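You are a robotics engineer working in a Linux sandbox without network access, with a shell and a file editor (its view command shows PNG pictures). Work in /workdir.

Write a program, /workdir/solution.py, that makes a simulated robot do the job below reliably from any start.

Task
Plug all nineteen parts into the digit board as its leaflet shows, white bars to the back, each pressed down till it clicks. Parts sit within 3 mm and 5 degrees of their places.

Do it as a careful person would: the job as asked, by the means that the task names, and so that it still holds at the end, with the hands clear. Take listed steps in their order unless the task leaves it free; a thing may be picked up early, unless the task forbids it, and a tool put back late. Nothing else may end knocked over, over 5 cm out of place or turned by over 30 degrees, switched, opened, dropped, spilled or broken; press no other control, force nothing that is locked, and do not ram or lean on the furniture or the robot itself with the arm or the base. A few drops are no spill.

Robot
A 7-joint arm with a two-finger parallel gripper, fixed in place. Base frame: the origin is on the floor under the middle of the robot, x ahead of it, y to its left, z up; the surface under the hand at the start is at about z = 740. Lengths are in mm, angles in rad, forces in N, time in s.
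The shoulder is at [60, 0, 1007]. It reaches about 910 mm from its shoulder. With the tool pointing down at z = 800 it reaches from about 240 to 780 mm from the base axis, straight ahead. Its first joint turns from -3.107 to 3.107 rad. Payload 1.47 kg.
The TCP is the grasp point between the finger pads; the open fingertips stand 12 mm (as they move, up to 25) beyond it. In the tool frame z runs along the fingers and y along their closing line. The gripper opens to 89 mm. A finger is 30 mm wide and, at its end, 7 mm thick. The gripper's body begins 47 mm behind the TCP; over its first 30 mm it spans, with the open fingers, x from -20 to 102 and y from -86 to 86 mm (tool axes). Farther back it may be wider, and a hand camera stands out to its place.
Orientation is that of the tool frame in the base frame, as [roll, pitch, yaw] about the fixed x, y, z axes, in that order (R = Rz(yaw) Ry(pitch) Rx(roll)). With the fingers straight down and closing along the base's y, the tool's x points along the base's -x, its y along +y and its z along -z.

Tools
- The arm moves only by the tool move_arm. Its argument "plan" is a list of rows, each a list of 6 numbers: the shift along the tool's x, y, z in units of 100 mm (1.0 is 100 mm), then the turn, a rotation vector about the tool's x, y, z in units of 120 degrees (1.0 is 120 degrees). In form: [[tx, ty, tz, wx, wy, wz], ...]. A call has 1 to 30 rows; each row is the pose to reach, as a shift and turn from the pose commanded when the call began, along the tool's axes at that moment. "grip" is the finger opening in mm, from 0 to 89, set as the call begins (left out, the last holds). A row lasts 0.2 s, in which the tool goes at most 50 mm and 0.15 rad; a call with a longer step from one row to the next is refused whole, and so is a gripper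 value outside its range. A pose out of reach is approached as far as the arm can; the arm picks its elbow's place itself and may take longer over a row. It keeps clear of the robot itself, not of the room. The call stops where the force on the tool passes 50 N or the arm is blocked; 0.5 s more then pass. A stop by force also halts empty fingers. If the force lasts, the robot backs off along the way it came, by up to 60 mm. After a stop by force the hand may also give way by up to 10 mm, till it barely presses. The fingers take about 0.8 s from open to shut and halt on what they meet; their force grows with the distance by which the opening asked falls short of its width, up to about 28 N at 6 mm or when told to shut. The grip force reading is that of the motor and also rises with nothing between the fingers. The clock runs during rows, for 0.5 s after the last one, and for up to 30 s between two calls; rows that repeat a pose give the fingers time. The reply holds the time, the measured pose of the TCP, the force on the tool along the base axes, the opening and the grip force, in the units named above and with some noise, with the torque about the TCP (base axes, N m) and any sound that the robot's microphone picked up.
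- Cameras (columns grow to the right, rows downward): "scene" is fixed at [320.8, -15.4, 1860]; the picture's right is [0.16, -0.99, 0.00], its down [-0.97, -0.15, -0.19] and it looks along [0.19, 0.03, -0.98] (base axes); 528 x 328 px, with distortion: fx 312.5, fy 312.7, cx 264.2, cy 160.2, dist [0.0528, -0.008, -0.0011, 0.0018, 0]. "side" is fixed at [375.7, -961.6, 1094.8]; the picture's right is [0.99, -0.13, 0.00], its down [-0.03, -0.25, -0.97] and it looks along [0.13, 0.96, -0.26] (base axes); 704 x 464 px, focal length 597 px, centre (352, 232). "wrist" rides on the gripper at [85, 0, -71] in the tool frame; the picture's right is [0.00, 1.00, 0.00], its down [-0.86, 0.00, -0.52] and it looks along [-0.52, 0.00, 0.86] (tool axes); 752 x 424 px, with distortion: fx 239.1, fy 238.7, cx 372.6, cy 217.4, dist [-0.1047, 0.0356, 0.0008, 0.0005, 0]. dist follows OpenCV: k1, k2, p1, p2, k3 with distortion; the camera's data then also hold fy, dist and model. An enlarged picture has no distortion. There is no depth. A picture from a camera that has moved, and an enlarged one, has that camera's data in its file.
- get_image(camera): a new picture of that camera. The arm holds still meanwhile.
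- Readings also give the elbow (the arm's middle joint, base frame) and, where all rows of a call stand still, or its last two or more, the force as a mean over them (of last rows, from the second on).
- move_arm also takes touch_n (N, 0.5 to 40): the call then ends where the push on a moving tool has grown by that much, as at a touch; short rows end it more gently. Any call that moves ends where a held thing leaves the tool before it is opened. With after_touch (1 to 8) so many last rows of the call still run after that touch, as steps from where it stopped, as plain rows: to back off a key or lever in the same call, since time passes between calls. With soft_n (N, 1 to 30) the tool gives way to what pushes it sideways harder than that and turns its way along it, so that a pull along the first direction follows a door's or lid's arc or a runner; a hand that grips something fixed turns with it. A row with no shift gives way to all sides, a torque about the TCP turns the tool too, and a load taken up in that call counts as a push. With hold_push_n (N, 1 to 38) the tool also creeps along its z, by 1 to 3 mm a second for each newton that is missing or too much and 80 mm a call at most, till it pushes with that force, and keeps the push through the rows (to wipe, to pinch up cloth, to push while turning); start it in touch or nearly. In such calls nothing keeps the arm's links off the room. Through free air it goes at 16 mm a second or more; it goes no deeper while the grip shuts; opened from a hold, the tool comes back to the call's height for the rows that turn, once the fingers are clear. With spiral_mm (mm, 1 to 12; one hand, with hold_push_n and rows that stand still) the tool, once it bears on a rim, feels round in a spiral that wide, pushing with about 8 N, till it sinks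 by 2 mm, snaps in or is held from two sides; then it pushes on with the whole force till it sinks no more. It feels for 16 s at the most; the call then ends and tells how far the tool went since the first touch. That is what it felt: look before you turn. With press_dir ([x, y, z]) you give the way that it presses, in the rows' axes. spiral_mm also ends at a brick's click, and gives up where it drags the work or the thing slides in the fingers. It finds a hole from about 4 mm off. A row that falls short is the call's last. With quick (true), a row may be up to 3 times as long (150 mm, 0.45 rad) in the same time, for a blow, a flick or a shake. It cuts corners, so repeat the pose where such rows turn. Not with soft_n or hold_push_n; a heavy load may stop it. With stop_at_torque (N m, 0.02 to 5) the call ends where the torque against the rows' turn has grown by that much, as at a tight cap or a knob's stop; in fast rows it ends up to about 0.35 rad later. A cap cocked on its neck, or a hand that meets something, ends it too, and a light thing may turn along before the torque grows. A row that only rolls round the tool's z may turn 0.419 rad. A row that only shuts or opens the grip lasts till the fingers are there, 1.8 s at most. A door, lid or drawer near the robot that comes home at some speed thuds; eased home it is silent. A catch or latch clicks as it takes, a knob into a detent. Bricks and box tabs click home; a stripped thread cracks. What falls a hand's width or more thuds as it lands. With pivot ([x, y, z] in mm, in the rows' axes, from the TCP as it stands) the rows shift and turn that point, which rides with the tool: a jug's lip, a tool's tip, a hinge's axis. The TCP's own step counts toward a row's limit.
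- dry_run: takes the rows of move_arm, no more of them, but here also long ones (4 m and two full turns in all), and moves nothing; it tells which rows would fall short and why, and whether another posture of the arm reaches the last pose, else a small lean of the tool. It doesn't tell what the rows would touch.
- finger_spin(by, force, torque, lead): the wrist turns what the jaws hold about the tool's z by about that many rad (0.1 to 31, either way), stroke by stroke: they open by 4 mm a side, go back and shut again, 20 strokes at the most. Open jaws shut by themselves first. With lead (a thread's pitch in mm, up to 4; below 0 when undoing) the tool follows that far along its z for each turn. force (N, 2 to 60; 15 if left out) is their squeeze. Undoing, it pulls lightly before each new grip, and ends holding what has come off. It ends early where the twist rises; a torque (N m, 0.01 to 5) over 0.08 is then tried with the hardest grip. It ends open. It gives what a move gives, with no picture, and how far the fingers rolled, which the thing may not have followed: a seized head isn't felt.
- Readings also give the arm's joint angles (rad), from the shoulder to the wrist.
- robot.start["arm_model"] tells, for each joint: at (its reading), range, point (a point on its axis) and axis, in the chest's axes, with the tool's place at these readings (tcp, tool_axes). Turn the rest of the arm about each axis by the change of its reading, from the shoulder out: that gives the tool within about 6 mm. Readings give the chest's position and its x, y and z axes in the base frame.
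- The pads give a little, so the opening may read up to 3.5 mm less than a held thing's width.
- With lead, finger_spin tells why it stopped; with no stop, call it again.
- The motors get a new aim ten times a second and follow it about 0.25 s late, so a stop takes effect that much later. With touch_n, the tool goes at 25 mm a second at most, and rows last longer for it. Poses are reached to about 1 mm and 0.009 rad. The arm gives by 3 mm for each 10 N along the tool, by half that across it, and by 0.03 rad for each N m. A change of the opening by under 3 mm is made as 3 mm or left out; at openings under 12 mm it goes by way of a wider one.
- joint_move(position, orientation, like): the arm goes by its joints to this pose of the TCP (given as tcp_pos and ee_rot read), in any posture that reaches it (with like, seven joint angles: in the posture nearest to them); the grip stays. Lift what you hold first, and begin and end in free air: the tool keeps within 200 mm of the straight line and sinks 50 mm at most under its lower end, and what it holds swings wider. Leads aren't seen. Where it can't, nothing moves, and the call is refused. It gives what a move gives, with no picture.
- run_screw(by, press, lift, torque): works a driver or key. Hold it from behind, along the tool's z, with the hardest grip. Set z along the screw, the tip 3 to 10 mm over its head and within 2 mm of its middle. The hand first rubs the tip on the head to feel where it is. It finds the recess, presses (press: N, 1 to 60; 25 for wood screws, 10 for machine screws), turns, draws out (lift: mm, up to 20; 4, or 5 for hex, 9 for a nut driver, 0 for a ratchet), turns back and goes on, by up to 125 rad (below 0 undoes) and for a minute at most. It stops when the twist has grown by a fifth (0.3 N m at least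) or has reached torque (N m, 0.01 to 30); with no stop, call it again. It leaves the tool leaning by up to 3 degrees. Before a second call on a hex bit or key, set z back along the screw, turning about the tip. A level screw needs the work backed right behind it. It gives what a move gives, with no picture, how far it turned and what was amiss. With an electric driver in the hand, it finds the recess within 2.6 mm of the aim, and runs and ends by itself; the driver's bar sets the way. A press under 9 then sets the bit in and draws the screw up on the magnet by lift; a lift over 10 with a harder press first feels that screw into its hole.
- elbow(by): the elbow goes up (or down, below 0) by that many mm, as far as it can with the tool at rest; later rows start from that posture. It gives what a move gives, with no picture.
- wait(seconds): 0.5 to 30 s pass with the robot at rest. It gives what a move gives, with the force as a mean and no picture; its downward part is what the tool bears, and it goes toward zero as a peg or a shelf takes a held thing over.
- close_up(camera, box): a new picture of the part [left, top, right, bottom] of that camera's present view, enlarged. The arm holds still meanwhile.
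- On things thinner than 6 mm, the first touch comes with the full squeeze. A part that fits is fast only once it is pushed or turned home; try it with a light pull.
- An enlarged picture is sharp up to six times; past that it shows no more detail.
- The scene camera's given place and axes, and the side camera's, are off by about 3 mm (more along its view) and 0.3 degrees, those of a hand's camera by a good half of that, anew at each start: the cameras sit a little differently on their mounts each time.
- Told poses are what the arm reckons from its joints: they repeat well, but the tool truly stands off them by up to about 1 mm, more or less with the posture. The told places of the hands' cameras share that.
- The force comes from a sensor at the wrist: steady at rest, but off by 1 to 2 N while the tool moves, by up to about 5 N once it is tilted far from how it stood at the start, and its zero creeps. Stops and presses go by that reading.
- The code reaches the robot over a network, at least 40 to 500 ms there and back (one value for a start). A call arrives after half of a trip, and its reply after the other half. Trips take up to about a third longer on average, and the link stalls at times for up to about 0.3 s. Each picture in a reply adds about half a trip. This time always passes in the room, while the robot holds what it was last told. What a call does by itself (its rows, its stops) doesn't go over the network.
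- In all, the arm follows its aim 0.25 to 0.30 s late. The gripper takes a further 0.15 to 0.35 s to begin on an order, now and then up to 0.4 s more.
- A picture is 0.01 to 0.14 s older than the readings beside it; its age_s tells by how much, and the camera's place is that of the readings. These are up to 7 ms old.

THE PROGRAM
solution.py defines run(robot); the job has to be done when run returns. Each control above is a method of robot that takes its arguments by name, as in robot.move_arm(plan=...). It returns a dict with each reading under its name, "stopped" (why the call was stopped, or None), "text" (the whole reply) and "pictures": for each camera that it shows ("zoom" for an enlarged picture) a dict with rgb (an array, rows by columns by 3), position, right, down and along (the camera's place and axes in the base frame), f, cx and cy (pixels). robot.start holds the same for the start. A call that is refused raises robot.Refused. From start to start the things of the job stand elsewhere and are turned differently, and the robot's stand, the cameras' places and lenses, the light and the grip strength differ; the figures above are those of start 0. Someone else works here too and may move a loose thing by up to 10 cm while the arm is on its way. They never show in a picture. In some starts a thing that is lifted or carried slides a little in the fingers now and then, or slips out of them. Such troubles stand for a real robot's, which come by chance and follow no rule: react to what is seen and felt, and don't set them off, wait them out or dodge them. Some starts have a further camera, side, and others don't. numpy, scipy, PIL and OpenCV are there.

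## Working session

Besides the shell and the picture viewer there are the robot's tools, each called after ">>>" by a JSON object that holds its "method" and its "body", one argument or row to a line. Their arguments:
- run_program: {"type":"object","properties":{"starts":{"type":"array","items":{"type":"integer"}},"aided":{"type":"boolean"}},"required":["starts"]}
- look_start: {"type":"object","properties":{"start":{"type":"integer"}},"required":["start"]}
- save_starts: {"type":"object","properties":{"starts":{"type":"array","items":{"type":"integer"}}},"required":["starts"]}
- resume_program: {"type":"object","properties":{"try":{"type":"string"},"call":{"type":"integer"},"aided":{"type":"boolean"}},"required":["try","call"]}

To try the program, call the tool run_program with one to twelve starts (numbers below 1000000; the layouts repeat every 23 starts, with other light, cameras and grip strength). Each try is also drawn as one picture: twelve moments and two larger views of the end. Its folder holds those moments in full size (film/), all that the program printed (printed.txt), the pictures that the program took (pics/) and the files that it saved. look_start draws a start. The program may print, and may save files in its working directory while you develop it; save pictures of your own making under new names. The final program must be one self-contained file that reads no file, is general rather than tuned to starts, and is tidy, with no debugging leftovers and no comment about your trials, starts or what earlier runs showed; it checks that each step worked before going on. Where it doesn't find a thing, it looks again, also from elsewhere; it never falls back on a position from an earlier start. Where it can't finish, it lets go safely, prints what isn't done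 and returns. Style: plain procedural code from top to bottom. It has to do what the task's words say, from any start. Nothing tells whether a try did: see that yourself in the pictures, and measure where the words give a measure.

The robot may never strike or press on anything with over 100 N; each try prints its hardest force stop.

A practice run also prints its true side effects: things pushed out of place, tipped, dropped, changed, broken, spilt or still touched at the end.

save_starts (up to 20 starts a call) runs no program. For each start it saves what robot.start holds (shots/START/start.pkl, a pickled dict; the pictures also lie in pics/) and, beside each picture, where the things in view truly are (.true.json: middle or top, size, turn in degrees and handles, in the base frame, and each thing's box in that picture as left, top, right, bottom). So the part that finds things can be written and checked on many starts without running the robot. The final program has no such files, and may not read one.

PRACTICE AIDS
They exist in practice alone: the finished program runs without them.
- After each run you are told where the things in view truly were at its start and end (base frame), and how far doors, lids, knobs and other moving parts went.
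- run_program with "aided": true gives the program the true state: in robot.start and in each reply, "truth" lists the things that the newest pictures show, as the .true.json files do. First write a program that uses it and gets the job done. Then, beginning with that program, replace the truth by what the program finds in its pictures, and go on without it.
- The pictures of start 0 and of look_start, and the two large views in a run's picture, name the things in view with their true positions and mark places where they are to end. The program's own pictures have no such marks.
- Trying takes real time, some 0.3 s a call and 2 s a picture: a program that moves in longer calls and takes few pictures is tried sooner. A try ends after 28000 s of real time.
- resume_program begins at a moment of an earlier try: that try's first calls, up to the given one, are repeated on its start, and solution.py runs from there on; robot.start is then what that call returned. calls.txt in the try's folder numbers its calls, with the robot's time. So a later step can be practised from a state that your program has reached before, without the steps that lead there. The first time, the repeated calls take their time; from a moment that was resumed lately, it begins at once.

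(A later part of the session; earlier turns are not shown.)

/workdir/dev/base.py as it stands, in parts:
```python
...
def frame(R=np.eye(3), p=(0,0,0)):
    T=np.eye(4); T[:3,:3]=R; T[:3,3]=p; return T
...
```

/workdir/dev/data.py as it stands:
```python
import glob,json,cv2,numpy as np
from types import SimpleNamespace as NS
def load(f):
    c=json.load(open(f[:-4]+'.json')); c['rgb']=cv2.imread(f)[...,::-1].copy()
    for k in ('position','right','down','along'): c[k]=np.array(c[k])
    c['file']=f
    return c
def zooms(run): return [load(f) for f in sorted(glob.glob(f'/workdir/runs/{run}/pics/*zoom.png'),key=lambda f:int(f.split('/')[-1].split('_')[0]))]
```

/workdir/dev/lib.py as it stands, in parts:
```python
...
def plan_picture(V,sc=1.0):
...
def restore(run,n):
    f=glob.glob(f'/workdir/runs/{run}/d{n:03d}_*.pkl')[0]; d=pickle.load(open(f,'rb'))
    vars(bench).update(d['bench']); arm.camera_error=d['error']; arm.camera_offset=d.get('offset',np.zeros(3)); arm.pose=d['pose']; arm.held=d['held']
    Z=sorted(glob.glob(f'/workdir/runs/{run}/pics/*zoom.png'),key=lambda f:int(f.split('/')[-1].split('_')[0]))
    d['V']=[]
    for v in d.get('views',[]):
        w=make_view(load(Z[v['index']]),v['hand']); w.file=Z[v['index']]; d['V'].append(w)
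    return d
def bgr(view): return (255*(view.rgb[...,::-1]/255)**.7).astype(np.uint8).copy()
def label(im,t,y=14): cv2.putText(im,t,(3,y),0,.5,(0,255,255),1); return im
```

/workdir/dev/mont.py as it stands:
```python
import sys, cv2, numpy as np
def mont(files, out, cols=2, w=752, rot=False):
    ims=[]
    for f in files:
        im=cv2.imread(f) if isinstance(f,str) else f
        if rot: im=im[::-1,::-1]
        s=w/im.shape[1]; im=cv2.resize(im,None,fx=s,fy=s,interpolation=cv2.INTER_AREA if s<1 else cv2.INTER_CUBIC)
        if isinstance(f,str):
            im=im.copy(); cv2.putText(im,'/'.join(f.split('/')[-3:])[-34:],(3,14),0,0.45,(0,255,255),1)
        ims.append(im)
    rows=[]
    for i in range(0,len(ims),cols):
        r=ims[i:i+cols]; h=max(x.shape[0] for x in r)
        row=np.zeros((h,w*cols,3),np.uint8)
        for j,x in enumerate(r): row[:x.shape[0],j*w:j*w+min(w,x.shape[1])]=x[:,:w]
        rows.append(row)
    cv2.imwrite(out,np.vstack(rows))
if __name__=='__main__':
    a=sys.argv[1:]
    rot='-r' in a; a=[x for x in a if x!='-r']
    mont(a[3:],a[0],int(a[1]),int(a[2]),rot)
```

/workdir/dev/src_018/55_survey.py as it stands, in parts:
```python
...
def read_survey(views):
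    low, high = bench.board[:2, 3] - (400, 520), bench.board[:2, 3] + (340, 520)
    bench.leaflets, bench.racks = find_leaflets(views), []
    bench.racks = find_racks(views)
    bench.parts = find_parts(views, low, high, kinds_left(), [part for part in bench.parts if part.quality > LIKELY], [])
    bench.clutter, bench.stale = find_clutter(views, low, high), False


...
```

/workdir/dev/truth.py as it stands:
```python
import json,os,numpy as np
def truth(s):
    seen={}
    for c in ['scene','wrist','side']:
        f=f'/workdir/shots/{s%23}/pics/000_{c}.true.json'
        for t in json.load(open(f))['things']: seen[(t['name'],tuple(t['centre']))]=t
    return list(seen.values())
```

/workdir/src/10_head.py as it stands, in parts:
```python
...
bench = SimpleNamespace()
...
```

>>> {"method": "run_program", "body": {
  "starts": [0,5,6,7,22]
}}

```text
start 0: the program ran to its end; ended at 249 s after 112 calls; force stops 0; side effects: none; picture: runs/019_start0/film.png
truly, at the start (base frame, mm): decoder block middle [803.0, 309.0, 760.0], turned -164.0 degrees; display block middle [652.0, -377.0, 760.0], turned -4.0 degrees; beige resistor block middle [439.0, 148.0, 748.0], turned -7.0 degrees; beige resistor block middle [392.0, -80.0, 747.0], turned 48.0 degrees; beige resistor block middle [443.0, -147.0, 747.0], turned -79.0 degrees; beige resistor block middle [735.0, -348.0, 747.0], turned -162.0 degrees; beige resistor block middle [723.0, -145.0, 751.0], turned 100.0 degrees; beige resistor block middle [549.0, -172.0, 761.0], turned -90.0 degrees; beige resistor block middle [369.0, -155.0, 747.0], turned 25.0 degrees; green button block middle [372.0, 37.0, 749.0], turned -165.0 degrees; blue resistor block middle [435.0,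 5.0, 747.0], turned -120.0 degrees; green button block middle [720.0, 129.0, 749.0], turned 6.0 degrees; blue resistor block middle [720.0, 180.0, 747.0], turned -160.0 degrees; green button block middle [359.0, 164.0, 749.0], turned -152.0 degrees; blue resistor block middle [737.0, 63.0, 747.0], turned -132.0 degrees; green button block middle [816.0, -278.0, 749.0], turned -91.0 degrees
truly, at the end (base frame, mm): decoder block middle [803.0, 309.0, 760.0], turned -164.0 degrees; display block middle [652.0, -377.0, 760.0], turned -4.0 degrees; beige resistor block middle [439.0, 148.0, 748.0], turned -7.0 degrees; beige resistor block middle [392.0, -80.0, 747.0], turned 48.0 degrees; beige resistor block middle [443.0, -147.0, 747.0], turned -79.0 degrees; beige resistor block middle [735.0, -348.0, 747.0], turned -162.0 degrees; beige resistor block middle [723.0, -145.0, 751.0], turned 100.0 degrees; beige resistor block middle [549.0, -172.0, 761.0], turned -90.0 degrees; beige resistor block middle [369.0, -155.0, 747.0], turned 25.0 degrees; green button block middle [372.0, 37.0, 749.0], turned -165.0 degrees; blue resistor block middle [435.0, 5.0, 747.0], turned -120.0 degrees; green button block middle [391.0, -258.0, 749.0], turned -38.0 degrees; blue resistor block middle [391.0, 308.0, 747.0], turned -162.0 degrees; green button block middle [359.0, 164.0, 749.0], turned -152.0 degrees; blue resistor block middle [737.0, 63.0, 747.0], turned -132.0 degrees; green button block middle [816.0, -278.0, 749.0], turned -91.0 degrees
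ard [589.36  10.1  763.65] -0.16 [-0.47 -2.01  0.03] [ 0.78 -0.06 -3.01] [144.79 140.   122.14]
  survey d1 14 2 2 8 dis2.2 dec2.2 bei2.1 bei1.9 bei2.1 bei2.1 bei2.1 bei2.2 bei1.8 gre2.1 gre2.2 gre2.1 gre2.1 blu2.2 blu2.1 blu2.2 blu2.1 red2.2 bla2.0 bla1.3 bla1.2 bla1.0 bla1.0
COUNT {'display': 1, 'decoder': 1, 'beige': 7, 'green': 4, 'blue': 4, 'red': 1, 'black': 1}
  g display [ 651. -377.  763.] [ 0. -0.  1.] 2.18 0.6
  g decoder [803. 309. 764.] [0. 0. 1.] 2.23 1.6
  g beige [ 732. -343.  747.] [-1.  0.  0.] 2.06 1.4
  g beige [ 371. -159.  747.] [1. 0. 0.] 1.95 0.7
  g beige [ 437. -149.  747.] [-0.99  0.11  0.07] 2.09 0.8
  g beige [395. -83. 747.] [-1. -0.  0.] 2.1 0.7
  g beige [439. 143. 748.] [-0.99  0.1  -0.03] 2.1 0.7
  g beige [ 727. -144.  750.] [-0.99  0.12 -0.07] 2.17 0.9
  g beige [ 548. -171.  765.] [ 0.   -0.25  0.97] 1.81 0.8
  g green [357. 168. 749.] [-1. -0. -0.] 2.13 0.7
  g green [ 811. -278.  749.] [ 1.  0. -0.] 2.2 1.2
  g green [720. 125. 749.] [-1. -0.  0.] 2.07 99
  g green [371.  42. 749.] [-1. -0.  0.] 2.11 0.9
  g blue [429.   8. 747.] [-1.  0. -0.] 2.16 0.6
  g blue [330. 242. 747.] [-1.  0. -0.] 2.14 0.6
  g blue [733.  66. 747.] [ 1. -0.  0.] 2.2 0.7
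  g blue [717. 185. 747.] [-1. -0.  0.] 2.08 99
  g red [ 752. -206.  746.] [-1. -0.  0.] 2.25 1.0
  g black [ 544. -363.  746.] [-1.  0.  0.] 2.0 0.7
== HARD green [720. 125. 749.] 99
  close d2 2v green [720. 125. 749.] q2.07 -> [720.  124.7 748.6] q2.17 up[-1. -0.  0.]
  plan none
  dragplan cost 20.6 way [25. -4.  0.] lean 0
   touch 2.5 off [ 0.3  -0.17  3.89] [0.0, -0.3, 0.6]
  close d4 2v green [744. 121. 749.] q2.17 -> [743.  121.3 748.6] q2.22 up[-1.  0.  0.]
  plan d5 stage cost 12.7 (6.2) w40.0 o45.0 lean 15/15 over 29.0 [ 394. -253.  749.]
   touch 3 off [ 0.46 -0.29  0.3 ] [-0.1, 0.6, 1.6]
STAGED
== HARD blue [717. 185. 747.] 99
  close d6 2v blue [717. 185. 747.] q2.08 -> [717.4 184.3 746.6] q2.21 up[-1.  0. -0.]
  plan none
  dragplan cost 15.8 way [25.  0.  0.] lean 12
   touch 2.5 off [-0.1   0.3   3.17] [-0.3, 1.0, 0.7]
  close d8 2v blue [743. 184. 747.] q2.21 -> [735.9 183.8 746.6] q2.23 up[-1.  0. -0.]
  plan d9 stage cost 8.7 (2.1) w32 o41.0 lean 10/10 over 0.5 [393. 303. 747.]
   touch 3 off [-0.18  0.46  0.19] [-0.4, 0.1, 1.5]
STAGED
END 0 {'calls': 71, 'pics': 32, 'n': 9, 't': 248.6} {'viewpoints': 2, 'travel': 2, 'photograph': 1, 'find_board': 3, 'read_survey': 26, 'read_close_ups': 3, 'plan_move': 2, 'plan_drag': 9} wall 353.68276929855347 rss 447

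start 5: the program ran to its end; ended at 362 s after 161 calls; force stops 0; side effects: none; picture: runs/019_start5/film.png
truly, at the start (base frame, mm): decoder block middle [427.0, 197.0, 760.0], turned 14.0 degrees; display block middle [721.0, -517.0, 760.0], turned 55.0 degrees; beige resistor block middle [426.0, -55.0, 747.0], turned 17.0 degrees; beige resistor block middle [361.0, -167.0, 747.0], turned 91.0 degrees; beige resistor block middle [420.0, -247.0, 747.0], turned -72.0 degrees; beige resistor block middle [757.0, -373.0, 747.0], turned 106.0 degrees; beige resistor block middle [312.0, -496.0, 747.0], turned -154.0 degrees; beige resistor block middle [742.0, -276.0, 748.0], turned -138.0 degrees; beige resistor block middle [703.0, -322.0, 747.0], turned -88.0 degrees; green button block middle [743.0, 17.0, 749.0], turned -58.0 degrees; blue resistor block middle [514.0, 228.0, 747.0], turned -89.0 degrees; green button block middle [734.0, -47.0, 749.0], turned 144.0 degrees; blue resistor block middle [567.0, 42.0, 753.0], turned 180.0 degrees; green button block middle [384.0, 86.0, 749.0], turned 13.0 degrees; blue resistor block middle [625.0, 220.0, 747.0], turned 24.0 degrees; green button block middle [818.0, -398.0, 749.0], turned 176.0 degrees
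truly, at the end (base frame, mm): decoder block middle [427.0, 197.0, 760.0], turned 14.0 degrees; display block middle [721.0, -517.0, 760.0], turned 55.0 degrees; beige resistor block middle [426.0, -55.0, 747.0], turned 17.0 degrees; beige resistor block middle [361.0, -167.0, 747.0], turned 91.0 degrees; beige resistor block middle [420.0, -247.0, 747.0], turned -72.0 degrees; beige resistor block middle [757.0, -373.0, 747.0], turned 106.0 degrees; beige resistor block middle [312.0, -496.0, 747.0], turned -154.0 degrees; beige resistor block middle [742.0, -275.0, 748.0], turned -136.0 degrees; beige resistor block middle [345.0, 158.0, 747.0], turned -175.0 degrees; green button block middle [743.0, 17.0, 749.0], turned -58.0 degrees; blue resistor block middle [514.0, 228.0, 747.0], turned -89.0 degrees; green button block middle [734.0, -47.0, 749.0], turned 144.0 degrees; blue resistor block middle [567.0, 42.0, 753.0], turned 180.0 degrees; green button block middle [384.0, 86.0, 749.0], turned 13.0 degrees; blue resistor block middle [625.0, 220.0, 747.0], turned 24.0 degrees; green button block middle [806.0, -427.0, 749.0], turned -178.0 degrees
. -167.  746.] [-1.  0.  0.] 2.03 0.7
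  g beige [ 309. -491.  746.] [-1.  0. -0.] 1.95 0.6
  g beige [ 696. -321.  746.] [-1.  0. -0.] 1.95 99
  g beige [ 738. -272.  747.] [-0.99  0.09  0.06] 2.05 1.3
  g green [ 818. -395.  748.] [-1. -0.  0.] 2.19 99
  g green [385.  83. 748.] [-1.  0. -0.] 2.15 0.8
  g green [739.  15. 748.] [-1.  0. -0.] 2.18 0.5
  g green [736. -44. 748.] [-1.  0.  0.] 2.23 0.6
  g blue [509. 228. 746.] [ 1. -0. -0.] 2.11 0.6
  g blue [627. 215. 746.] [ 1. -0. -0.] 2.17 0.6
  g blue [366.  16. 746.] [-1. -0.  0.] 2.19 0.9
  g blue [566.  38. 755.] [ 0.85 -0.12  0.51] 2.0 1.5
  g red [ 409. -122.  745.] [-1. -0. -0.] 2.11 0.7
  g black [ 615. -490.  744.] [-1.   -0.01  0.02] 2.05 2.2
== HARD beige [ 696. -321.  746.] 99
  close d2 2v beige [ 696. -321.  746.] q1.95 -> [ 696.5 -321.   745.9] q2.11 up[-1.  0. -0.]
  plan none
  dragplan cost 18.7 way [45.  0.  0.] lean 25
   touch 2.5 off [0.35 0.3  4.2 ] [-0.8, -0.1, 0.2]
  close d4 2v beige [ 741. -322.  746.] q2.11 -> [ 736.3 -322.4  745.9] q2.20 up[-1.  0.  0.]
  plan d5 stage cost 9.1 (2.5) w32 o41.0 lean 20/20 over 18.2 [346. 153. 746.]
   touch 3 off [-0.24  0.09  2.11] [-0.2, 0.3, -0.3]
STAGED
== HARD green [ 818. -395.  748.] 99
  close d6 2v green [ 818. -395.  748.] q2.19 -> [ 817.7 -394.4  747.9] q2.07 up[-1. -0.  0.]
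  plan none
  dragplan cost 32.4 way [-13. -22.   0.] lean 50
   touch 2.5 off [0.39 0.55 3.77] [-1.2, -0.1, 0.1]
  close d8 2v green [ 805. -416.  748.] q2.07 -> [ 800.4 -414.5  747.9] q2.12 up[-1. -0.  0.]
  plan none
  dragplan cost 31.5 way [-19. -16.   0.] lean 50
   touch 2.5 off [ 0.02 -0.18  3.87] [-1.6, -0.3, 0.3]
  close d10 2v green [ 781. -431.  748.] q2.12 -> [ 777.7 -429.5  747.9] q2.23 up[-1. -0. -0.]
  plan none
  dragplan cost 31.4 way [-13. -22.   0.] lean 50
   touch 2.5 off [-0.01 -0.26  4.15] [-1.3, -0.1, -0.3]
  close d12 2v green [ 765. -451.  748.] q2.23 -> [ 766.6 -450.   747.9] q2.25 up[-1. -0. -0.]
  plan none
  dragplan cost 32.4 way [16. 19.  0.] lean 38
   touch 2.5 off [ 0.02 -0.7   4.18] [-1.1, 0.4, -0.1]
  close d14 2v green [ 782. -431.  748.] q2.25 -> [ 781.8 -432.   747.9] q2.24 up[-1. -0.  0.]
  plan none
  dragplan cost 34.1 way [23.  9.  0.] lean 50
   touch 2.5 off [-0.21 -0.35  3.77] [-0.8, -1.1, -0.3]
END 0 {'calls': 104, 'pics': 41, 'n': 15, 't': 362.0} {'viewpoints': 3, 'travel': 3, 'photograph': 1, 'find_board': 3, 'read_survey': 27, 'read_close_ups': 5, 'plan_move': 4, 'plan_drag': 39} wall 466.633394241333 rss 441

start 6: the program ran to its end; ended at 206 s after 119 calls; force stops 0; side effects: none; picture: runs/019_start6/film.png
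truly, at the start (base frame, mm): decoder block middle [408.0, 174.0, 760.0], turned -144.0 degrees; display block middle [751.0, -273.0, 760.0], turned -2.0 degrees; beige resistor block middle [339.0, 327.0, 747.0], turned -69.0 degrees; beige resistor block middle [371.0, -264.0, 747.0], turned -128.0 degrees; beige resistor block middle [621.0, -273.0, 747.0], turned -113.0 degrees; beige resistor block middle [470.0, -273.0, 747.0], turned -115.0 degrees; beige resistor block middle [351.0, 49.0, 747.0], turned -128.0 degrees; beige resistor block middle [541.0, -261.0, 747.0], turned 19.0 degrees; beige resistor block middle [822.0, -210.0, 747.0], turned -124.0 degrees; green button block middle [799.0, 395.0, 749.0], turned -32.0 degrees; blue resistor block middle [480.0, 466.0, 747.0], turned 78.0 degrees; green button block middle [486.0, 293.0, 754.0], turned 0.0 degrees; blue resistor block middle [579.0, 453.0, 747.0], turned 138.0 degrees; green button block middle [399.0, 305.0, 749.0], turned -163.0 degrees; blue resistor block middle [591.0, 494.0, 747.0], turned 16.0 degrees; green button block middle [730.0, 23.0, 749.0], turned -61.0 degrees
truly, at the end (base frame, mm): decoder block middle [408.0, 174.0, 760.0], turned -144.0 degrees; display block middle [751.0, -273.0, 760.0], turned -2.0 degrees; beige resistor block middle [339.0, 327.0, 747.0], turned -69.0 degrees; beige resistor block middle [371.0, -264.0, 747.0], turned -128.0 degrees; beige resistor block middle [621.0, -273.0, 747.0], turned -113.0 degrees; beige resistor block middle [470.0, -273.0, 747.0], turned -115.0 degrees; beige resistor block middle [351.0, 49.0, 747.0], turned -128.0 degrees; beige resistor block middle [541.0, -261.0, 747.0], turned 19.0 degrees; beige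 resistor block middle [344.0, 238.0, 747.0], turned -164.0 degrees; green button block middle [406.0, -76.0, 749.0], turned 168.0 degrees; blue resistor block middle [480.0, 466.0, 747.0], turned 78.0 degrees; green button block middle [486.0, 293.0, 754.0], turned 0.0 degrees; blue resistor block middle [579.0, 453.0, 747.0], turned 138.0 degrees; green button block middle [399.0, 305.0, 749.0], turned -163.0 degrees; blue resistor block middle [591.0, 494.0, 747.0], turned 16.0 degrees; green button block middle [730.0, 23.0, 749.0], turned -61.0 degrees
om [568.  93. 941.] [ 0.18  0.24 -0.    1.8   0.    1.19 -0.02]
  trace [ 279. -145. 1001.]
  survey d1 14 2 2 5 dec1.6 bei1.7 bei1.7 bei1.6 bei1.8 bei1.6 bei1.8 gre1.8 gre1.9 gre1.7 blu1.9 blu1.7 red1.9 bla1.7 blu1.6 dis1.5 gre1.5 bei1.3 bla1.3 blu1.2 bla1.2
COUNT {'decoder': 1, 'beige': 6, 'green': 3, 'blue': 2, 'red': 1, 'black': 1}
  g decoder [407. 173. 764.] [-0. -0.  1.] 1.64 0.6
  g beige [ 816. -207.  753.] [ 0.83 -0.55  0.07] 1.74 99
  g beige [ 467. -272.  747.] [ 1.  0. -0.] 1.74 0.6
  g beige [346.  52. 747.] [-1. -0.  0.] 1.6 1.0
  g beige [ 545. -266.  747.] [-1.  0.  0.] 1.8 0.6
  g beige [331. 324. 747.] [ 1.  0. -0.] 1.61 0.6
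  g beige [ 367. -262.  747.] [ 0.99 -0.02 -0.1 ] 1.83 0.6
  g green [798. 393. 747.] [-0.97  0.01 -0.25] 1.84 99
  g green [396. 308. 752.] [ 0.95 -0.   -0.3 ] 1.87 0.4
  g green [489. 291. 755.] [-0.75  0.01  0.66] 1.74 1.0
  g blue [485. 462. 747.] [-1. -0.  0.] 1.91 0.6
  g blue [581. 456. 743.] [-1.  0.  0.] 1.65 2.2
  g red [340. -33. 746.] [-1.  0.  0.] 1.88 1.1
  g black [ 443. -173.  746.] [ 0.96 -0.02  0.28] 1.66 99
== HARD beige [ 816. -207.  753.] 99
  close d2 2v beige [ 816. -207.  753.] q1.74 -> [ 815.8 -206.3  750.2] q1.99 up[ 1.  0. -0.]
  close d3 3v beige [ 816. -206.  750.] q1.99 -> [ 815.7 -207.1  749.1] q2.05 up[-1.    0.08 -0.03]
  plan d4 stage cost 7.1 (1.5) w32 o41.0 lean 32/30 over 13.3 [344. 234. 747.]
   touch 3 off [-0.    0.03  4.03] [0.2, 0.2, 0.0]
STAGED
== HARD green [798. 393. 747.] 99
  close d5 2v green [798. 393. 747.] q1.84 -> [796.5 391.5 751. ] q2.13 up[-1. -0. -0.]
  plan none
  dragplan cost 18.7 way [-29.  34.   0.] lean 50
   touch 2.5 off [ 0.32 -0.43  1.37] [0.6, 0.8, 0.8]
  close d7 2v green [768. 426. 751.] q2.13 -> [769.8 424.1 748.6] q2.18 up[-1. -0.  0.]
  plan d8 stage cost 8.8 (2.0) w32 o41.0 lean 45/45 over 8.8 [405. -81. 749.]
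STAGED
== HARD black [ 443. -173.  746.] 99
  close d9 2v black [ 443. -173.  746.] q1.66 -> [ 441.6 -172.   747. ] q2.01 up[ 1.   -0.02 -0.07]
  close d10 3v black [ 442. -172.  747.] q2.01 -> [ 441.5 -171.7  745.6] q1.93 up[-1. -0.  0.]
  close d11 4v black [ 442. -172.  746.] q1.93 -> [ 441.4 -171.6  745.6] q1.84 up[-1. -0.  0.]
  plan d12 stage cost 11.6 (5.9) w36.3 o41.3 lean 0/0 over 29.0 [ 370. -158.  746.]
STAGED
END 0 {'calls': 80, 'pics': 35, 'n': 12, 't': 206.4} {'viewpoints': 2, 'travel': 3, 'photograph': 1, 'find_board': 3, 'read_survey': 39, 'read_close_ups': 9, 'plan_move': 2, 'plan_drag': 5} wall 338.19532585144043 rss 446

start 7: the program ran to its end; ended at 384 s after 205 calls; force stops 0; side effects: none; picture: runs/019_start7/film.png
truly, at the start (base frame, mm): decoder block middle [624.0, 265.0, 760.0], turned -11.0 degrees; display block middle [569.0, -490.0, 760.0], turned -42.0 degrees; beige resistor block middle [321.0, 25.0, 747.0], turned -87.0 degrees; beige resistor block middle [346.0, -355.0, 747.0], turned 108.0 degrees; beige resistor block middle [730.0, -100.0, 747.0], turned -134.0 degrees; beige resistor block middle [645.0, -502.0, 747.0], turned -9.0 degrees; beige resistor block middle [818.0, -379.0, 747.0], turned -9.0 degrees; beige resistor block middle [701.0, -459.0, 747.0], turned 36.0 degrees; beige resistor block middle [748.0, -305.0, 747.0], turned -26.0 degrees; green button block middle [730.0, 79.0, 749.0], turned 157.0 degrees; blue resistor block middle [629.0, 91.0, 757.0], turned 83.0 degrees; green button block middle [516.0, 276.0, 749.0], turned 163.0 degrees; blue resistor block middle [315.0, 195.0, 747.0], turned 151.0 degrees; green button block middle [684.0, 257.0, 749.0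], turned -113.0 degrees; blue resistor block middle [358.0, 267.0, 747.0], turned -26.0 degrees; green button block middle [356.0, -53.0, 749.0], turned -92.0 degrees
truly, at the end (base frame, mm): decoder block middle [624.0, 265.0, 760.0], turned -11.0 degrees; display block middle [569.0, -490.0, 760.0], turned -42.0 degrees; beige resistor block middle [321.0, 25.0, 747.0], turned -87.0 degrees; beige resistor block middle [346.0, -355.0, 747.0], turned 108.0 degrees; beige resistor block middle [730.0, -100.0, 747.0], turned -134.0 degrees; beige resistor block middle [645.0, -502.0, 747.0], turned -9.0 degrees; beige resistor block middle [769.0, -388.0, 747.0], turned -9.0 degrees; beige resistor block middle [701.0, -459.0, 747.0], turned 36.0 degrees; beige resistor block middle [751.0, -264.0, 747.0], turned -25.0 degrees; green button block middle [730.0, 79.0, 749.0], turned 157.0 degrees; blue resistor block middle [629.0, 91.0, 757.0], turned 84.0 degrees; green button block middle [516.0, 276.0, 749.0], turned 163.0 degrees; blue resistor block middle [315.0, 195.0, 747.0], turned 151.0 degrees; green button block middle [684.0, 257.0, 749.0], turned -113.0 degrees; blue resistor block middle [358.0, 267.0, 747.0], turned -26.0 degrees; green button block middle [356.0, -53.0, 749.0], turned -92.0 degrees
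 772.1 -375.6  747.3] q2.21 up[-1.  0. -0.]
  plan none
  dragplan cost 29.6 way [16. 19.  0.] lean 38
   touch 2.5 off [ 0.35 -0.11  3.44] [-0.8, 0.5, 1.1]
  close d8 2v beige [ 787. -358.  747.] q2.21 -> [ 786.4 -360.1  747.3] q2.18 up[-1.  0.  0.]
  plan none
  dragplan cost 30.2 way [-22. -13.   0.] lean 38
   touch 2.5 off [ 0.59 -0.29  3.34] [-0.7, 0.3, 1.0]
  close d10 2v beige [ 765. -372.  747.] q2.18 -> [ 767.  -371.4  747.3] q2.20 up[-1.  0.  0.]
  plan none
  dragplan cost 30.5 way [ -0. -25.   0.] lean 38
   touch 2.5 off [ 0.33 -0.14  3.14] [-0.6, 0.7, 1.5]
== HARD beige [ 745. -310.  747.] 99
  close d12 2v beige [ 745. -310.  747.] q2.03 -> [ 745.1 -309.9  747.3] q2.13 up[-1.  0. -0.]
  plan none
  dragplan cost 19.2 way [  0. 140.   0.] lean 25
   touch 2.5 off [ 0.47 -0.28  3.36] [-0.3, 0.2, 1.0]
  close d14 2v beige [ 744. -169.  747.] q2.13 -> None
== HARD blue [634.  91. 757.] 99
  close d15 2v blue [634.  91. 757.] q2.18 -> [633.8  90.4 757.4] q2.19 up[0.61 0.79 0.  ]
  plan none
  dragplan cost 26.9 way [-25.   0.   0.] lean 0
   touch 2.5 off [0.18 0.49 8.88] [-0.3, -0.3, 1.0]
Trying again with the the fingertips didn't come down on the part
  close d17 2v blue [634.  90. 757.] q2.19 -> [633.8  90.2 757.4] q2.19 up[0.6  0.8  0.02]
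  plan none
  dragplan cost 26.9 way [-25.   0.   0.] lean 0
   touch 2.5 off [ 0.28 -0.04  8.75] [-0.4, -0.1, 0.9]
Trying again with the the fingertips didn't come down on the part
  close d19 2v blue [634.  90. 757.] q2.19 -> [633.7  90.4 757.3] q2.20 up[0.61 0.79 0.01]
  plan none
  dragplan cost 27.1 way [-25.   0.   0.] lean 0
   touch 2.5 off [-0.05 -0.    9.16] [0.1, -0.4, 0.8]
Trying again with the the fingertips didn't come down on the part
  close d21 2v blue [634.  90. 757.] q2.20 -> [633.7  90.2 757.5] q2.20 up[0.61 0.79 0.  ]
  plan none
  dragplan cost 27.4 way [-25.   0.   0.] lean 0
   touch 2.5 off [-0.13 -0.1   8.81] [0.0, -0.2, 0.5]
Trying again with the the fingertips didn't come down on the part
  close d23 2v blue [634.  90. 757.] q2.20 -> [633.8  90.4 757.4] q2.21 up[ 0.63  0.77 -0.02]
  plan none
  dragplan cost 27.8 way [-25.   0.   0.] lean 0
   touch 2.5 off [-0.32  0.12  9.16] [-0.2, -0.6, 0.6]
Trying again with the the fingertips didn't come down on the part
END 0 {'calls': 136, 'pics': 55, 'n': 24, 't': 384.1} {'viewpoints': 3, 'travel': 3, 'photograph': 1, 'find_board': 3, 'read_survey': 23, 'read_close_ups': 6, 'plan_move': 5, 'plan_drag': 60} wall 526.6276891231537 rss 434

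start 22: the program ran to its end; ended at 358 s after 197 calls; force stops 0; side effects: none; picture: runs/019_start22/film.png
truly, at the start (base frame, mm): decoder block middle [318.0, 185.0, 760.0], turned 25.0 degrees; display block middle [862.0, -351.0, 760.0], turned -97.0 degrees; beige resistor block middle [732.0, -74.0, 747.0], turned -161.0 degrees; beige resistor block middle [721.0, -262.0, 747.0], turned 84.0 degrees; beige resistor block middle [358.0, -253.0, 747.0], turned 19.0 degrees; beige resistor block middle [293.0, -186.0, 747.0], turned -18.0 degrees; beige resistor block middle [772.0, -387.0, 747.0], turned 163.0 degrees; beige resistor block middle [609.0, -475.0, 747.0], turned -23.0 degrees; beige resistor block middle [516.0, -490.0, 747.0], turned -174.0 degrees; green button block middle [759.0, 159.0, 749.0], turned -101.0 degrees; blue resistor block middle [568.0, 284.0, 747.0], turned 89.0 degrees; green button block middle [365.0, -160.0, 749.0], turned 11.0 degrees; blue resistor block middle [742.0, -10.0, 747.0], turned 145.0 degrees; green button block middle [429.0, 275.0, 749.0], turned -15.0 degrees; blue resistor block middle [310.0, 51.0, 747.0], turned -153.0 degrees; green button block middle [750.0, -450.0, 749.0], turned -119.0 degrees
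truly, at the end (base frame, mm): decoder block middle [318.0, 185.0, 760.0], turned 25.0 degrees; display block middle [893.0, -400.0, 760.0], turned -70.0 degrees; beige resistor block middle [406.0, 192.0, 747.0], turned -176.0 degrees; beige resistor block middle [375.0, 107.0, 747.0], turned -6.0 degrees; beige resistor block middle [358.0, -253.0, 747.0], turned 19.0 degrees; beige resistor block middle [293.0, -186.0, 747.0], turned -18.0 degrees; beige resistor block middle [770.0, -363.0, 747.0], turned 164.0 degrees; beige resistor block middle [609.0, -475.0, 747.0], turned -23.0 degrees; beige resistor block middle [516.0, -490.0, 747.0], turned -174.0 degrees; green button block middle [759.0, 159.0, 749.0], turned -101.0 degrees; blue resistor block middle [568.0, 284.0, 747.0], turned 89.0 degrees; green button block middle [365.0, -160.0, 749.0], turned 11.0 degrees; blue resistor block middle [742.0, -10.0, 747.0], turned 145.0 degrees; green button block middle [429.0, 275.0, 749.0], turned -15.0 degrees; blue resistor block middle [310.0, 51.0, 747.0], turned -153.0 degrees; green button block middle [750.0, -450.0, 749.0], turned -119.0 degrees
2.7 -351.7  763.3] q2.16 up[-0.02 -0.01  1.  ]
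  plan none
  dragplan None
Trying again with the no grasp fits
  close d6 2v display [ 863. -352.  763.] q2.16 -> [ 862.7 -351.4  763.7] q2.13 up[-0.04 -0.01  1.  ]
  plan none
  dragplan None
Trying again with the no grasp fits
  close d8 2v display [ 863. -351.  764.] q2.13 -> [ 862.8 -351.2  763.2] q2.13 up[-0.03 -0.    1.  ]
  plan none
  dragplan None
Trying again with the no grasp fits
  close d10 2v display [ 863. -351.  763.] q2.13 -> [ 862.7 -351.5  764.7] q2.28 up[-0. -0.  1.]
  plan none
  dragplan None
Trying again with the no grasp fits
== HARD beige [ 774. -383.  749.] 99
  close d12 2v beige [ 774. -383.  749.] q2.20 -> [ 773.5 -382.7  748.2] q2.20 up[-1. -0.  0.]
  plan none
  dragplan cost 29.1 way [ 0. 25.  0.] lean 38
   touch 2.5 off [ 0.31 -0.08  3.39] [0.5, 0.3, 1.0]
  close d14 2v beige [ 773. -358.  748.] q2.20 -> [ 774.1 -360.5  748.6] q2.20 up[-0.99 -0.07 -0.07]
  plan none
  dragplan cost 29.7 way [ -4. -25.   0.] lean 38
  close d16 2v beige [ 770. -384.  749.] q2.20 -> [ 771.2 -380.5  748.2] q2.15 up[-1. -0. -0.]
  plan none
  dragplan cost 29.5 way [16. 19.  0.] lean 38
   touch 2.5 off [0.15 0.2  2.12] [0.8, 0.3, 1.5]
  close d18 2v beige [ 787. -361.  748.] q2.15 -> [ 785.3 -365.2  748.2] q2.22 up[-1. -0. -0.]
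  plan none
  dragplan cost 30.3 way [-16. -19.   0.] lean 38
   touch 2.5 off [ 0.31 -0.47  3.59] [0.5, 0.2, 1.0]
  close d20 2v beige [ 769. -383.  748.] q2.22 -> [ 772.2 -382.1  747.7] q2.22 up[ 1.    0.06 -0.06]
  plan none
  dragplan cost 29.8 way [ 0. 25.  0.] lean 38
   touch 2.5 off [ 0.06 -0.12  3.8 ] [0.8, 0.6, 1.3]
== HARD beige [ 726. -263.  748.] 99
  close d22 2v beige [ 726. -263.  748.] q2.16 -> [ 726.7 -263.2  748.2] q2.20 up[-1.  0.  0.]
  plan none
  dragplan cost 15.7 way [25.  0.  0.] lean 12
   touch 2.5 off [-0.06 -0.37  2.96] [0.5, 0.3, 1.2]
  close d24 2v beige [ 752. -263.  748.] q2.20 -> [ 747.8 -263.3  748.2] q2.19 up[-1. -0.  0.]
  plan d25 stage cost 7.6 (1.0) w32 o41.0 lean 20/20 over 15.4 [376. 113. 748.]
STAGED
== HARD beige [731. -69. 748.] 5.9
  close d26 2v beige [731. -69. 748.] q2.19 -> [730.7 -69.3 748.2] q2.20 up[-1. -0.  0.]
  plan d27 stage cost 11.4 (5.9) w38.0 o47.0 lean 5/5 over 29.0 [406. 187. 748.]
STAGED
END 0 {'calls': 129, 'pics': 54, 'n': 27, 't': 358.2} {'viewpoints': 3, 'travel': 3, 'photograph': 1, 'find_board': 2, 'read_survey': 28, 'read_close_ups': 7, 'plan_move': 7, 'plan_drag': 43} wall 508.72801423072815 rss 446
```

```bash
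cd /workdir/dev; export OMP_NUM_THREADS=1; cat > v1.py <<'EOF'
from lib import *
ims=[]
for a in sys.argv[1:]:
    run,ns=a.split(':')
    for n in ns.split(','):
        d=restore(run,int(n))
        for v in d['V']:
            im=bgr(v)
            ims.append(label(im,f'{run} d{n}'))
W=3 if len(ims)>4 else 2
ims=[cv2.resize(i,(752*2//W*1,424*2//W)) for i in ims]
while len(ims)%W: ims.append(ims[0]*0)
cv2.imwrite('/tmp/o.png',np.vstack([np.hstack(ims[i:i+W]) for i in range(0,len(ims),W)]))
EOF
python3 v1.py 019_start7:15,14 019_start22:2; head -30 ../runs/019_start7/printed.txt | cut -c1-160; grep -n "" ../runs/019_start7/calls.txt | sed -n 128,140p | cut -c1-250
```

```text
wall start 1798388199.7241893
board [589.75 -89.6  764.31] -0.01 [-1.69 -1.23  0.16] [1.64 1.16 1.1 ] [148.49 140.   125.76]
  survey d1 14 2 2 7 dis2.1 dec2.3 bei2.0 bei2.1 bei2.1 bei2.2 bei2.0 bei2.1 bei2.1 gre2.1 gre2.2 gre2.2 gre2.2 blu2.2 blu2.2 blu2.2 blu2.2 red2.2 bla1.3 bla1.3
COUNT {'display': 1, 'decoder': 1, 'beige': 7, 'green': 4, 'blue': 4, 'red': 1}
  g display [ 569. -489.  764.] [ 0. -0.  1.] 2.13 0.9
  g decoder [623. 265. 764.] [ 0. -0.  1.] 2.28 0.6
  g beige [316.  26. 747.] [-1. -0.  0.] 2.01 1.0
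  g beige [ 817. -384.  747.] [-1.  0. -0.] 2.11 99
  g beige [ 645. -507.  747.] [-1.  0.  0.] 2.09 2.7
  g beige [ 703. -462.  747.] [-1. -0.  0.] 2.16 1.5
  g beige [ 745. -310.  747.] [-1.  0. -0.] 2.03 99
  g beige [726. -96. 747.] [-1. -0. -0.] 2.07 1.3
  g beige [ 351. -352.  747.] [-1.  0.  0.] 2.05 0.6
  g green [352. -53. 749.] [-1.  0. -0.] 2.06 0.6
  g green [680. 258. 749.] [-1.  0.  0.] 2.18 1.3
  g green [517. 281. 749.] [-1. -0.  0.] 2.2 0.5
  g green [728.  75. 749.] [-1.  0. -0.] 2.17 0.9
  g blue [356. 262. 747.] [-1.  0.  0.] 2.17 0.6
  g blue [442.   0. 747.] [-1. -0. -0.] 2.18 0.7
  g blue [634.  91. 757.] [0.61 0.79 0.  ] 2.18 99
  g blue [317. 200. 747.] [ 1. -0.  0.] 2.21 0.8
  g red [ 431. -106.  746.] [-1.  0. -0.] 2.19 0.7
== HARD beige [ 817. -384.  747.] 99
  close d2 2v beige [ 817. -384.  747.] q2.11 -> [ 817.  -383.5  747.3] q2.19 up[-1.  0. -0.]
  plan none
  dragplan cost 31.6 way [-22.  12.   0.] lean 38
   touch 2.5 off [0.47 0.22 1.96] [-0.5, 0.9, 1.5]
  close d4 2v beige [ 795. -371.  747.] q2.19 -> [ 796.5 -372.3  747.3] q2.16 up[-1. -0.  0.]
  plan none
  dragplan cost 29.9 way [-25.  -4.   0.] lean 38
128:128 250.7 s joint_move
129:129 250.8 s close_up
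130:130 261.2 s move_arm
131:131 263.3 s joint_move
132:132 264.3 s move_arm
133:133 264.4 s close_up
134:134 266.8 s move_arm
135:135 269.4 s move_arm
136:136 270.4 s move_arm
137:137 271.9 s wait
138:138 278.5 s move_arm
139:139 280.1 s wait
140:140 281.7 s move_arm
```

View /tmp/o.png

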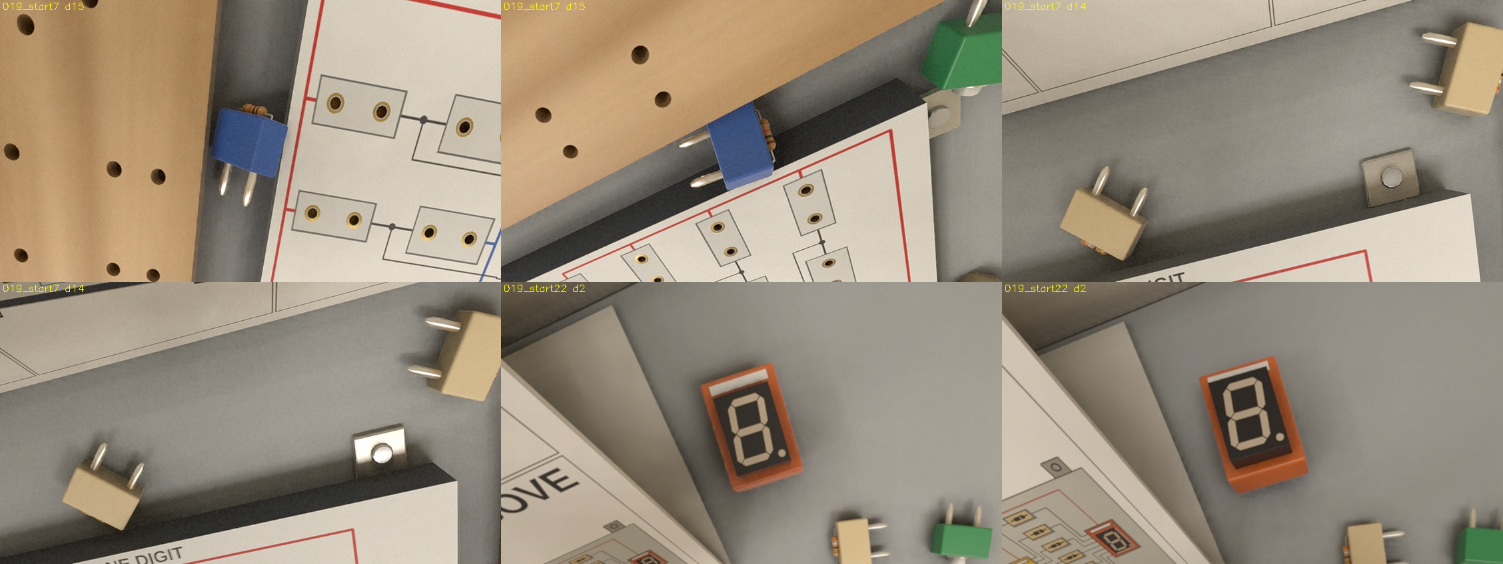

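View /workdir/runs/019_start22/film.png

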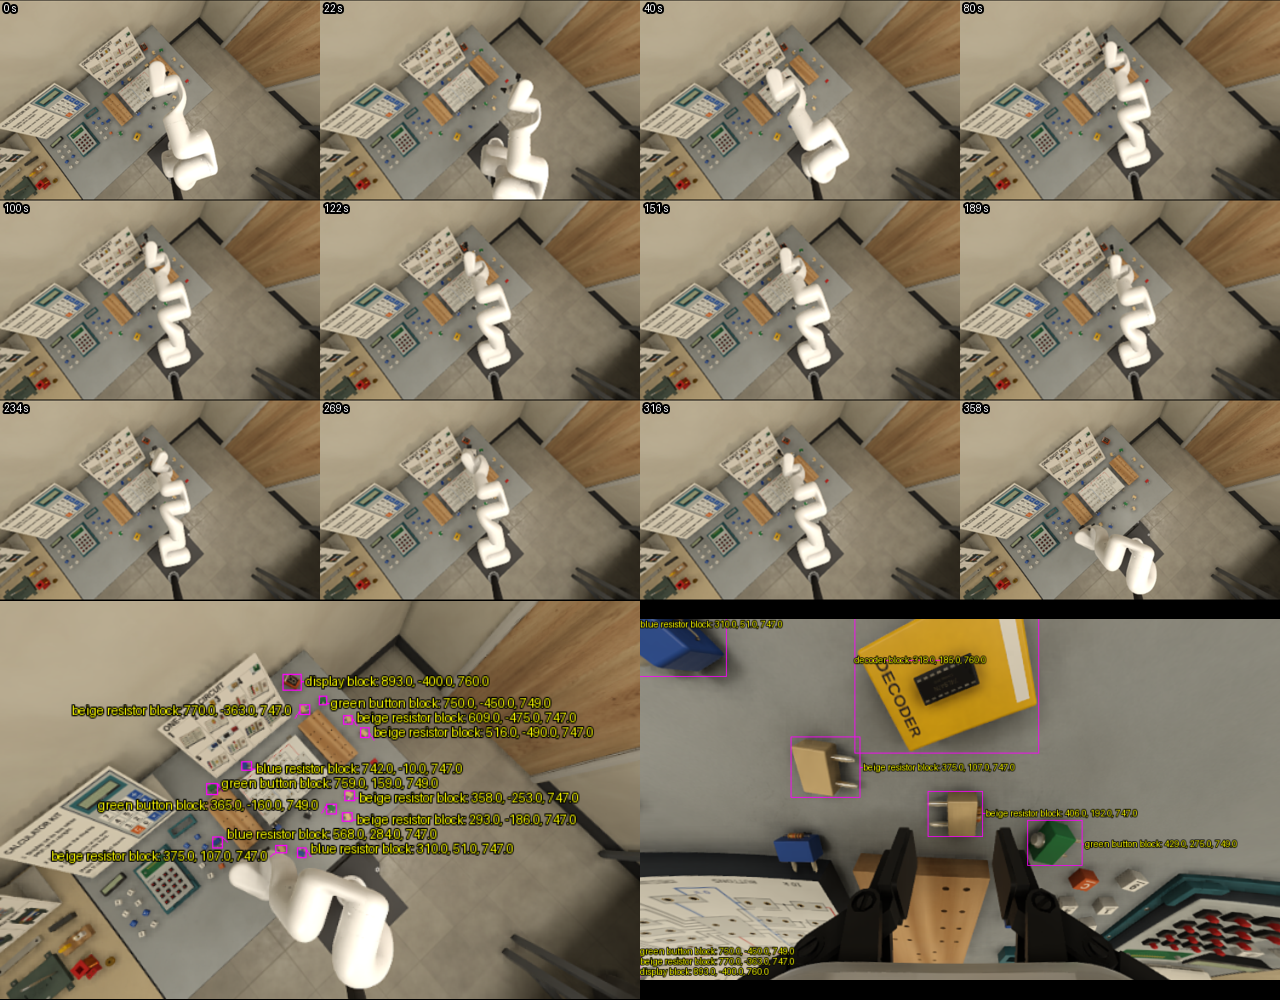

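```bash
cd /workdir/dev; export OMP_NUM_THREADS=1; python3 v1.py 019_start22:10,12,14,16,18,20; python3 - <<'EOF'
import pickle,numpy as np
s=pickle.load(open('/workdir/shots/22/start.pkl','rb')); m=s['arm_model']; P=np.array(m['point'])
print(P, m['tcp'], m['range']); print(np.linalg.norm(P[3]-P[1]),np.linalg.norm(P[5]-P[3]),np.linalg.norm(P[5]-np.array(m['tcp'])))
EOF
```

```text
[[  60.     0.     0. ]
 [  60.     0.     0. ]
 [  41.5    8.8  292.3]
 [  89.5  -12.3  295.9]
 [ 410.6 -154.   286.9]
 [ 410.6 -154.   286.9]
 [ 480.3 -184.7  190. ]] [480.4, -184.8, 40.2] [[-3.05433, 3.05433], [-2.02458, 2.05949], [-3.05433, 3.05433], [-0.05236, 3.15905], [-3.05433, 3.05433], [-1.65806, 3.10669], [-3.05433, 3.05433]]
297.6211518020855 351.0912986674549 258.2277483153195
```

View /tmp/o.png

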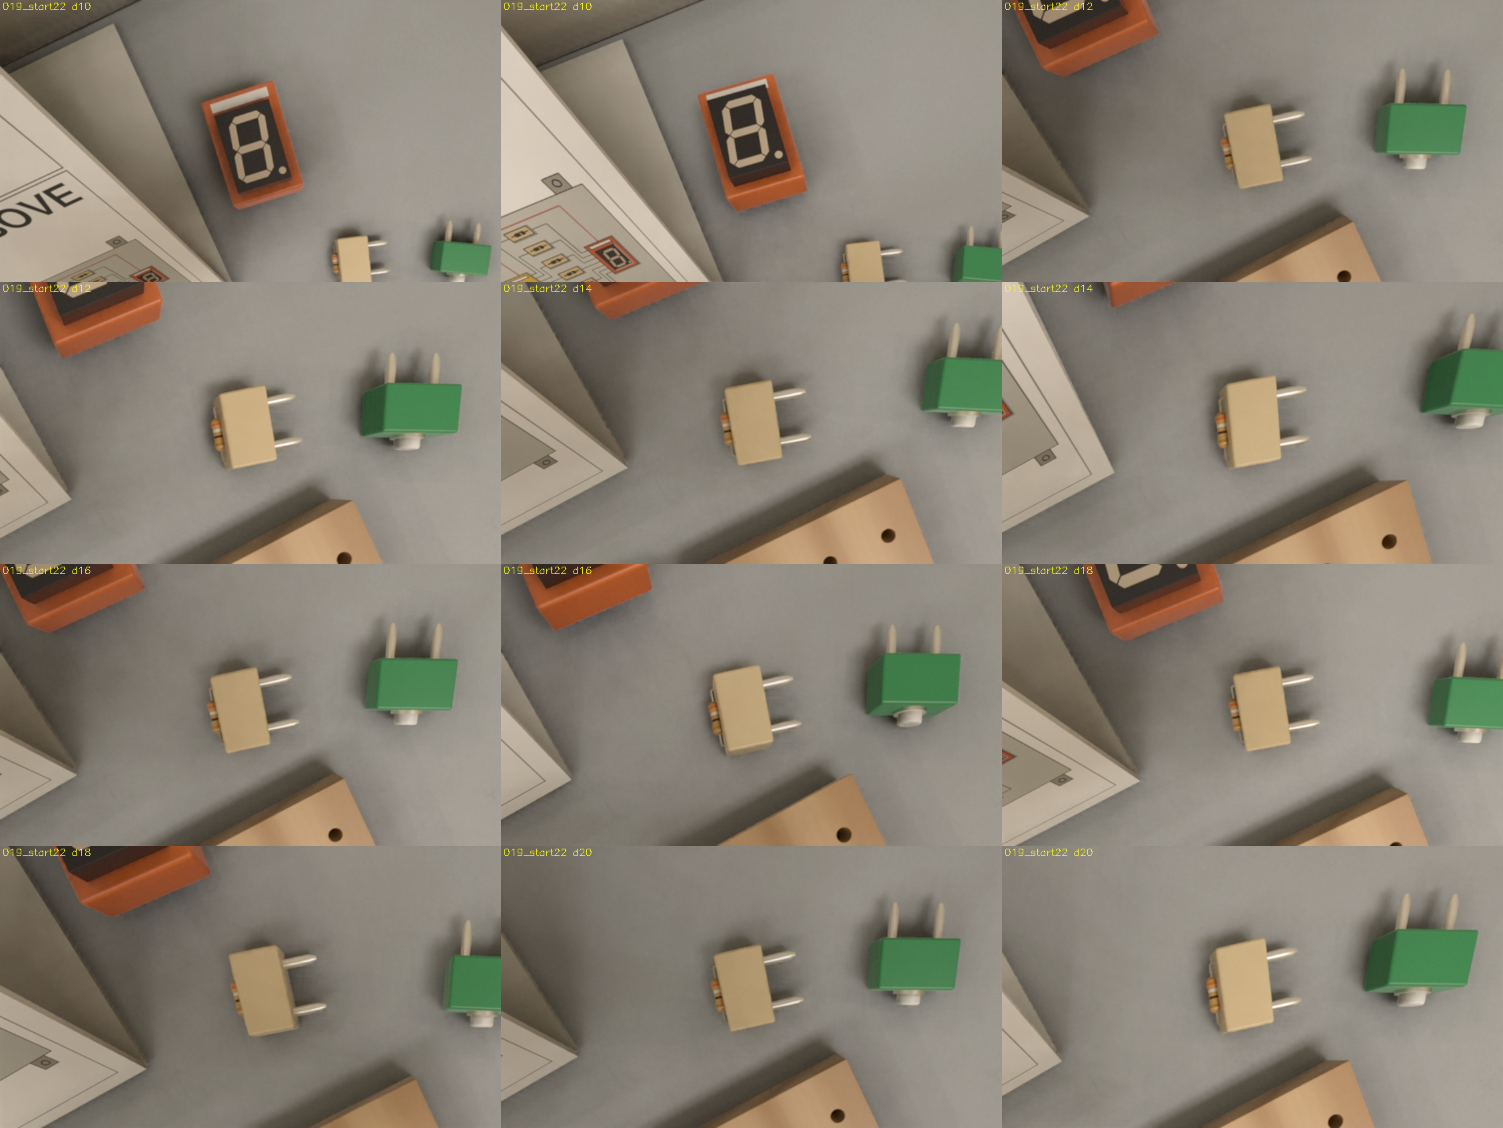

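```bash
cd /workdir/dev; export OMP_NUM_THREADS=1; cat > v2.py <<'EOF'
from lib import *
run=sys.argv[1]; d=restore(run,int(sys.argv[2])); t=time.time(); read_survey(d['V']); print(time.time()-t)
for p in bench.parts:
    if p.kind=='black' or p.quality<1.9: print(p.kind,p.middle.round(),round(p.quality,2),p.frame[2,:3])
cv2.imwrite('/tmp/o.png',plan_picture(d['V'],1.3))
EOF
python3 v2.py 019_start7 1
```

```text
25.982799530029297
black [658. 243. 764.] 1.24 [-1.  0. -0.]
black [706.  -9. 751.] 1.23 [-0.19 -0.03 -0.98]
black [707. -67. 749.] 1.21 [-0.26 -0.01  0.97]
black [706.  14. 751.] 1.2 [ 0.2  -0.1   0.98]
```

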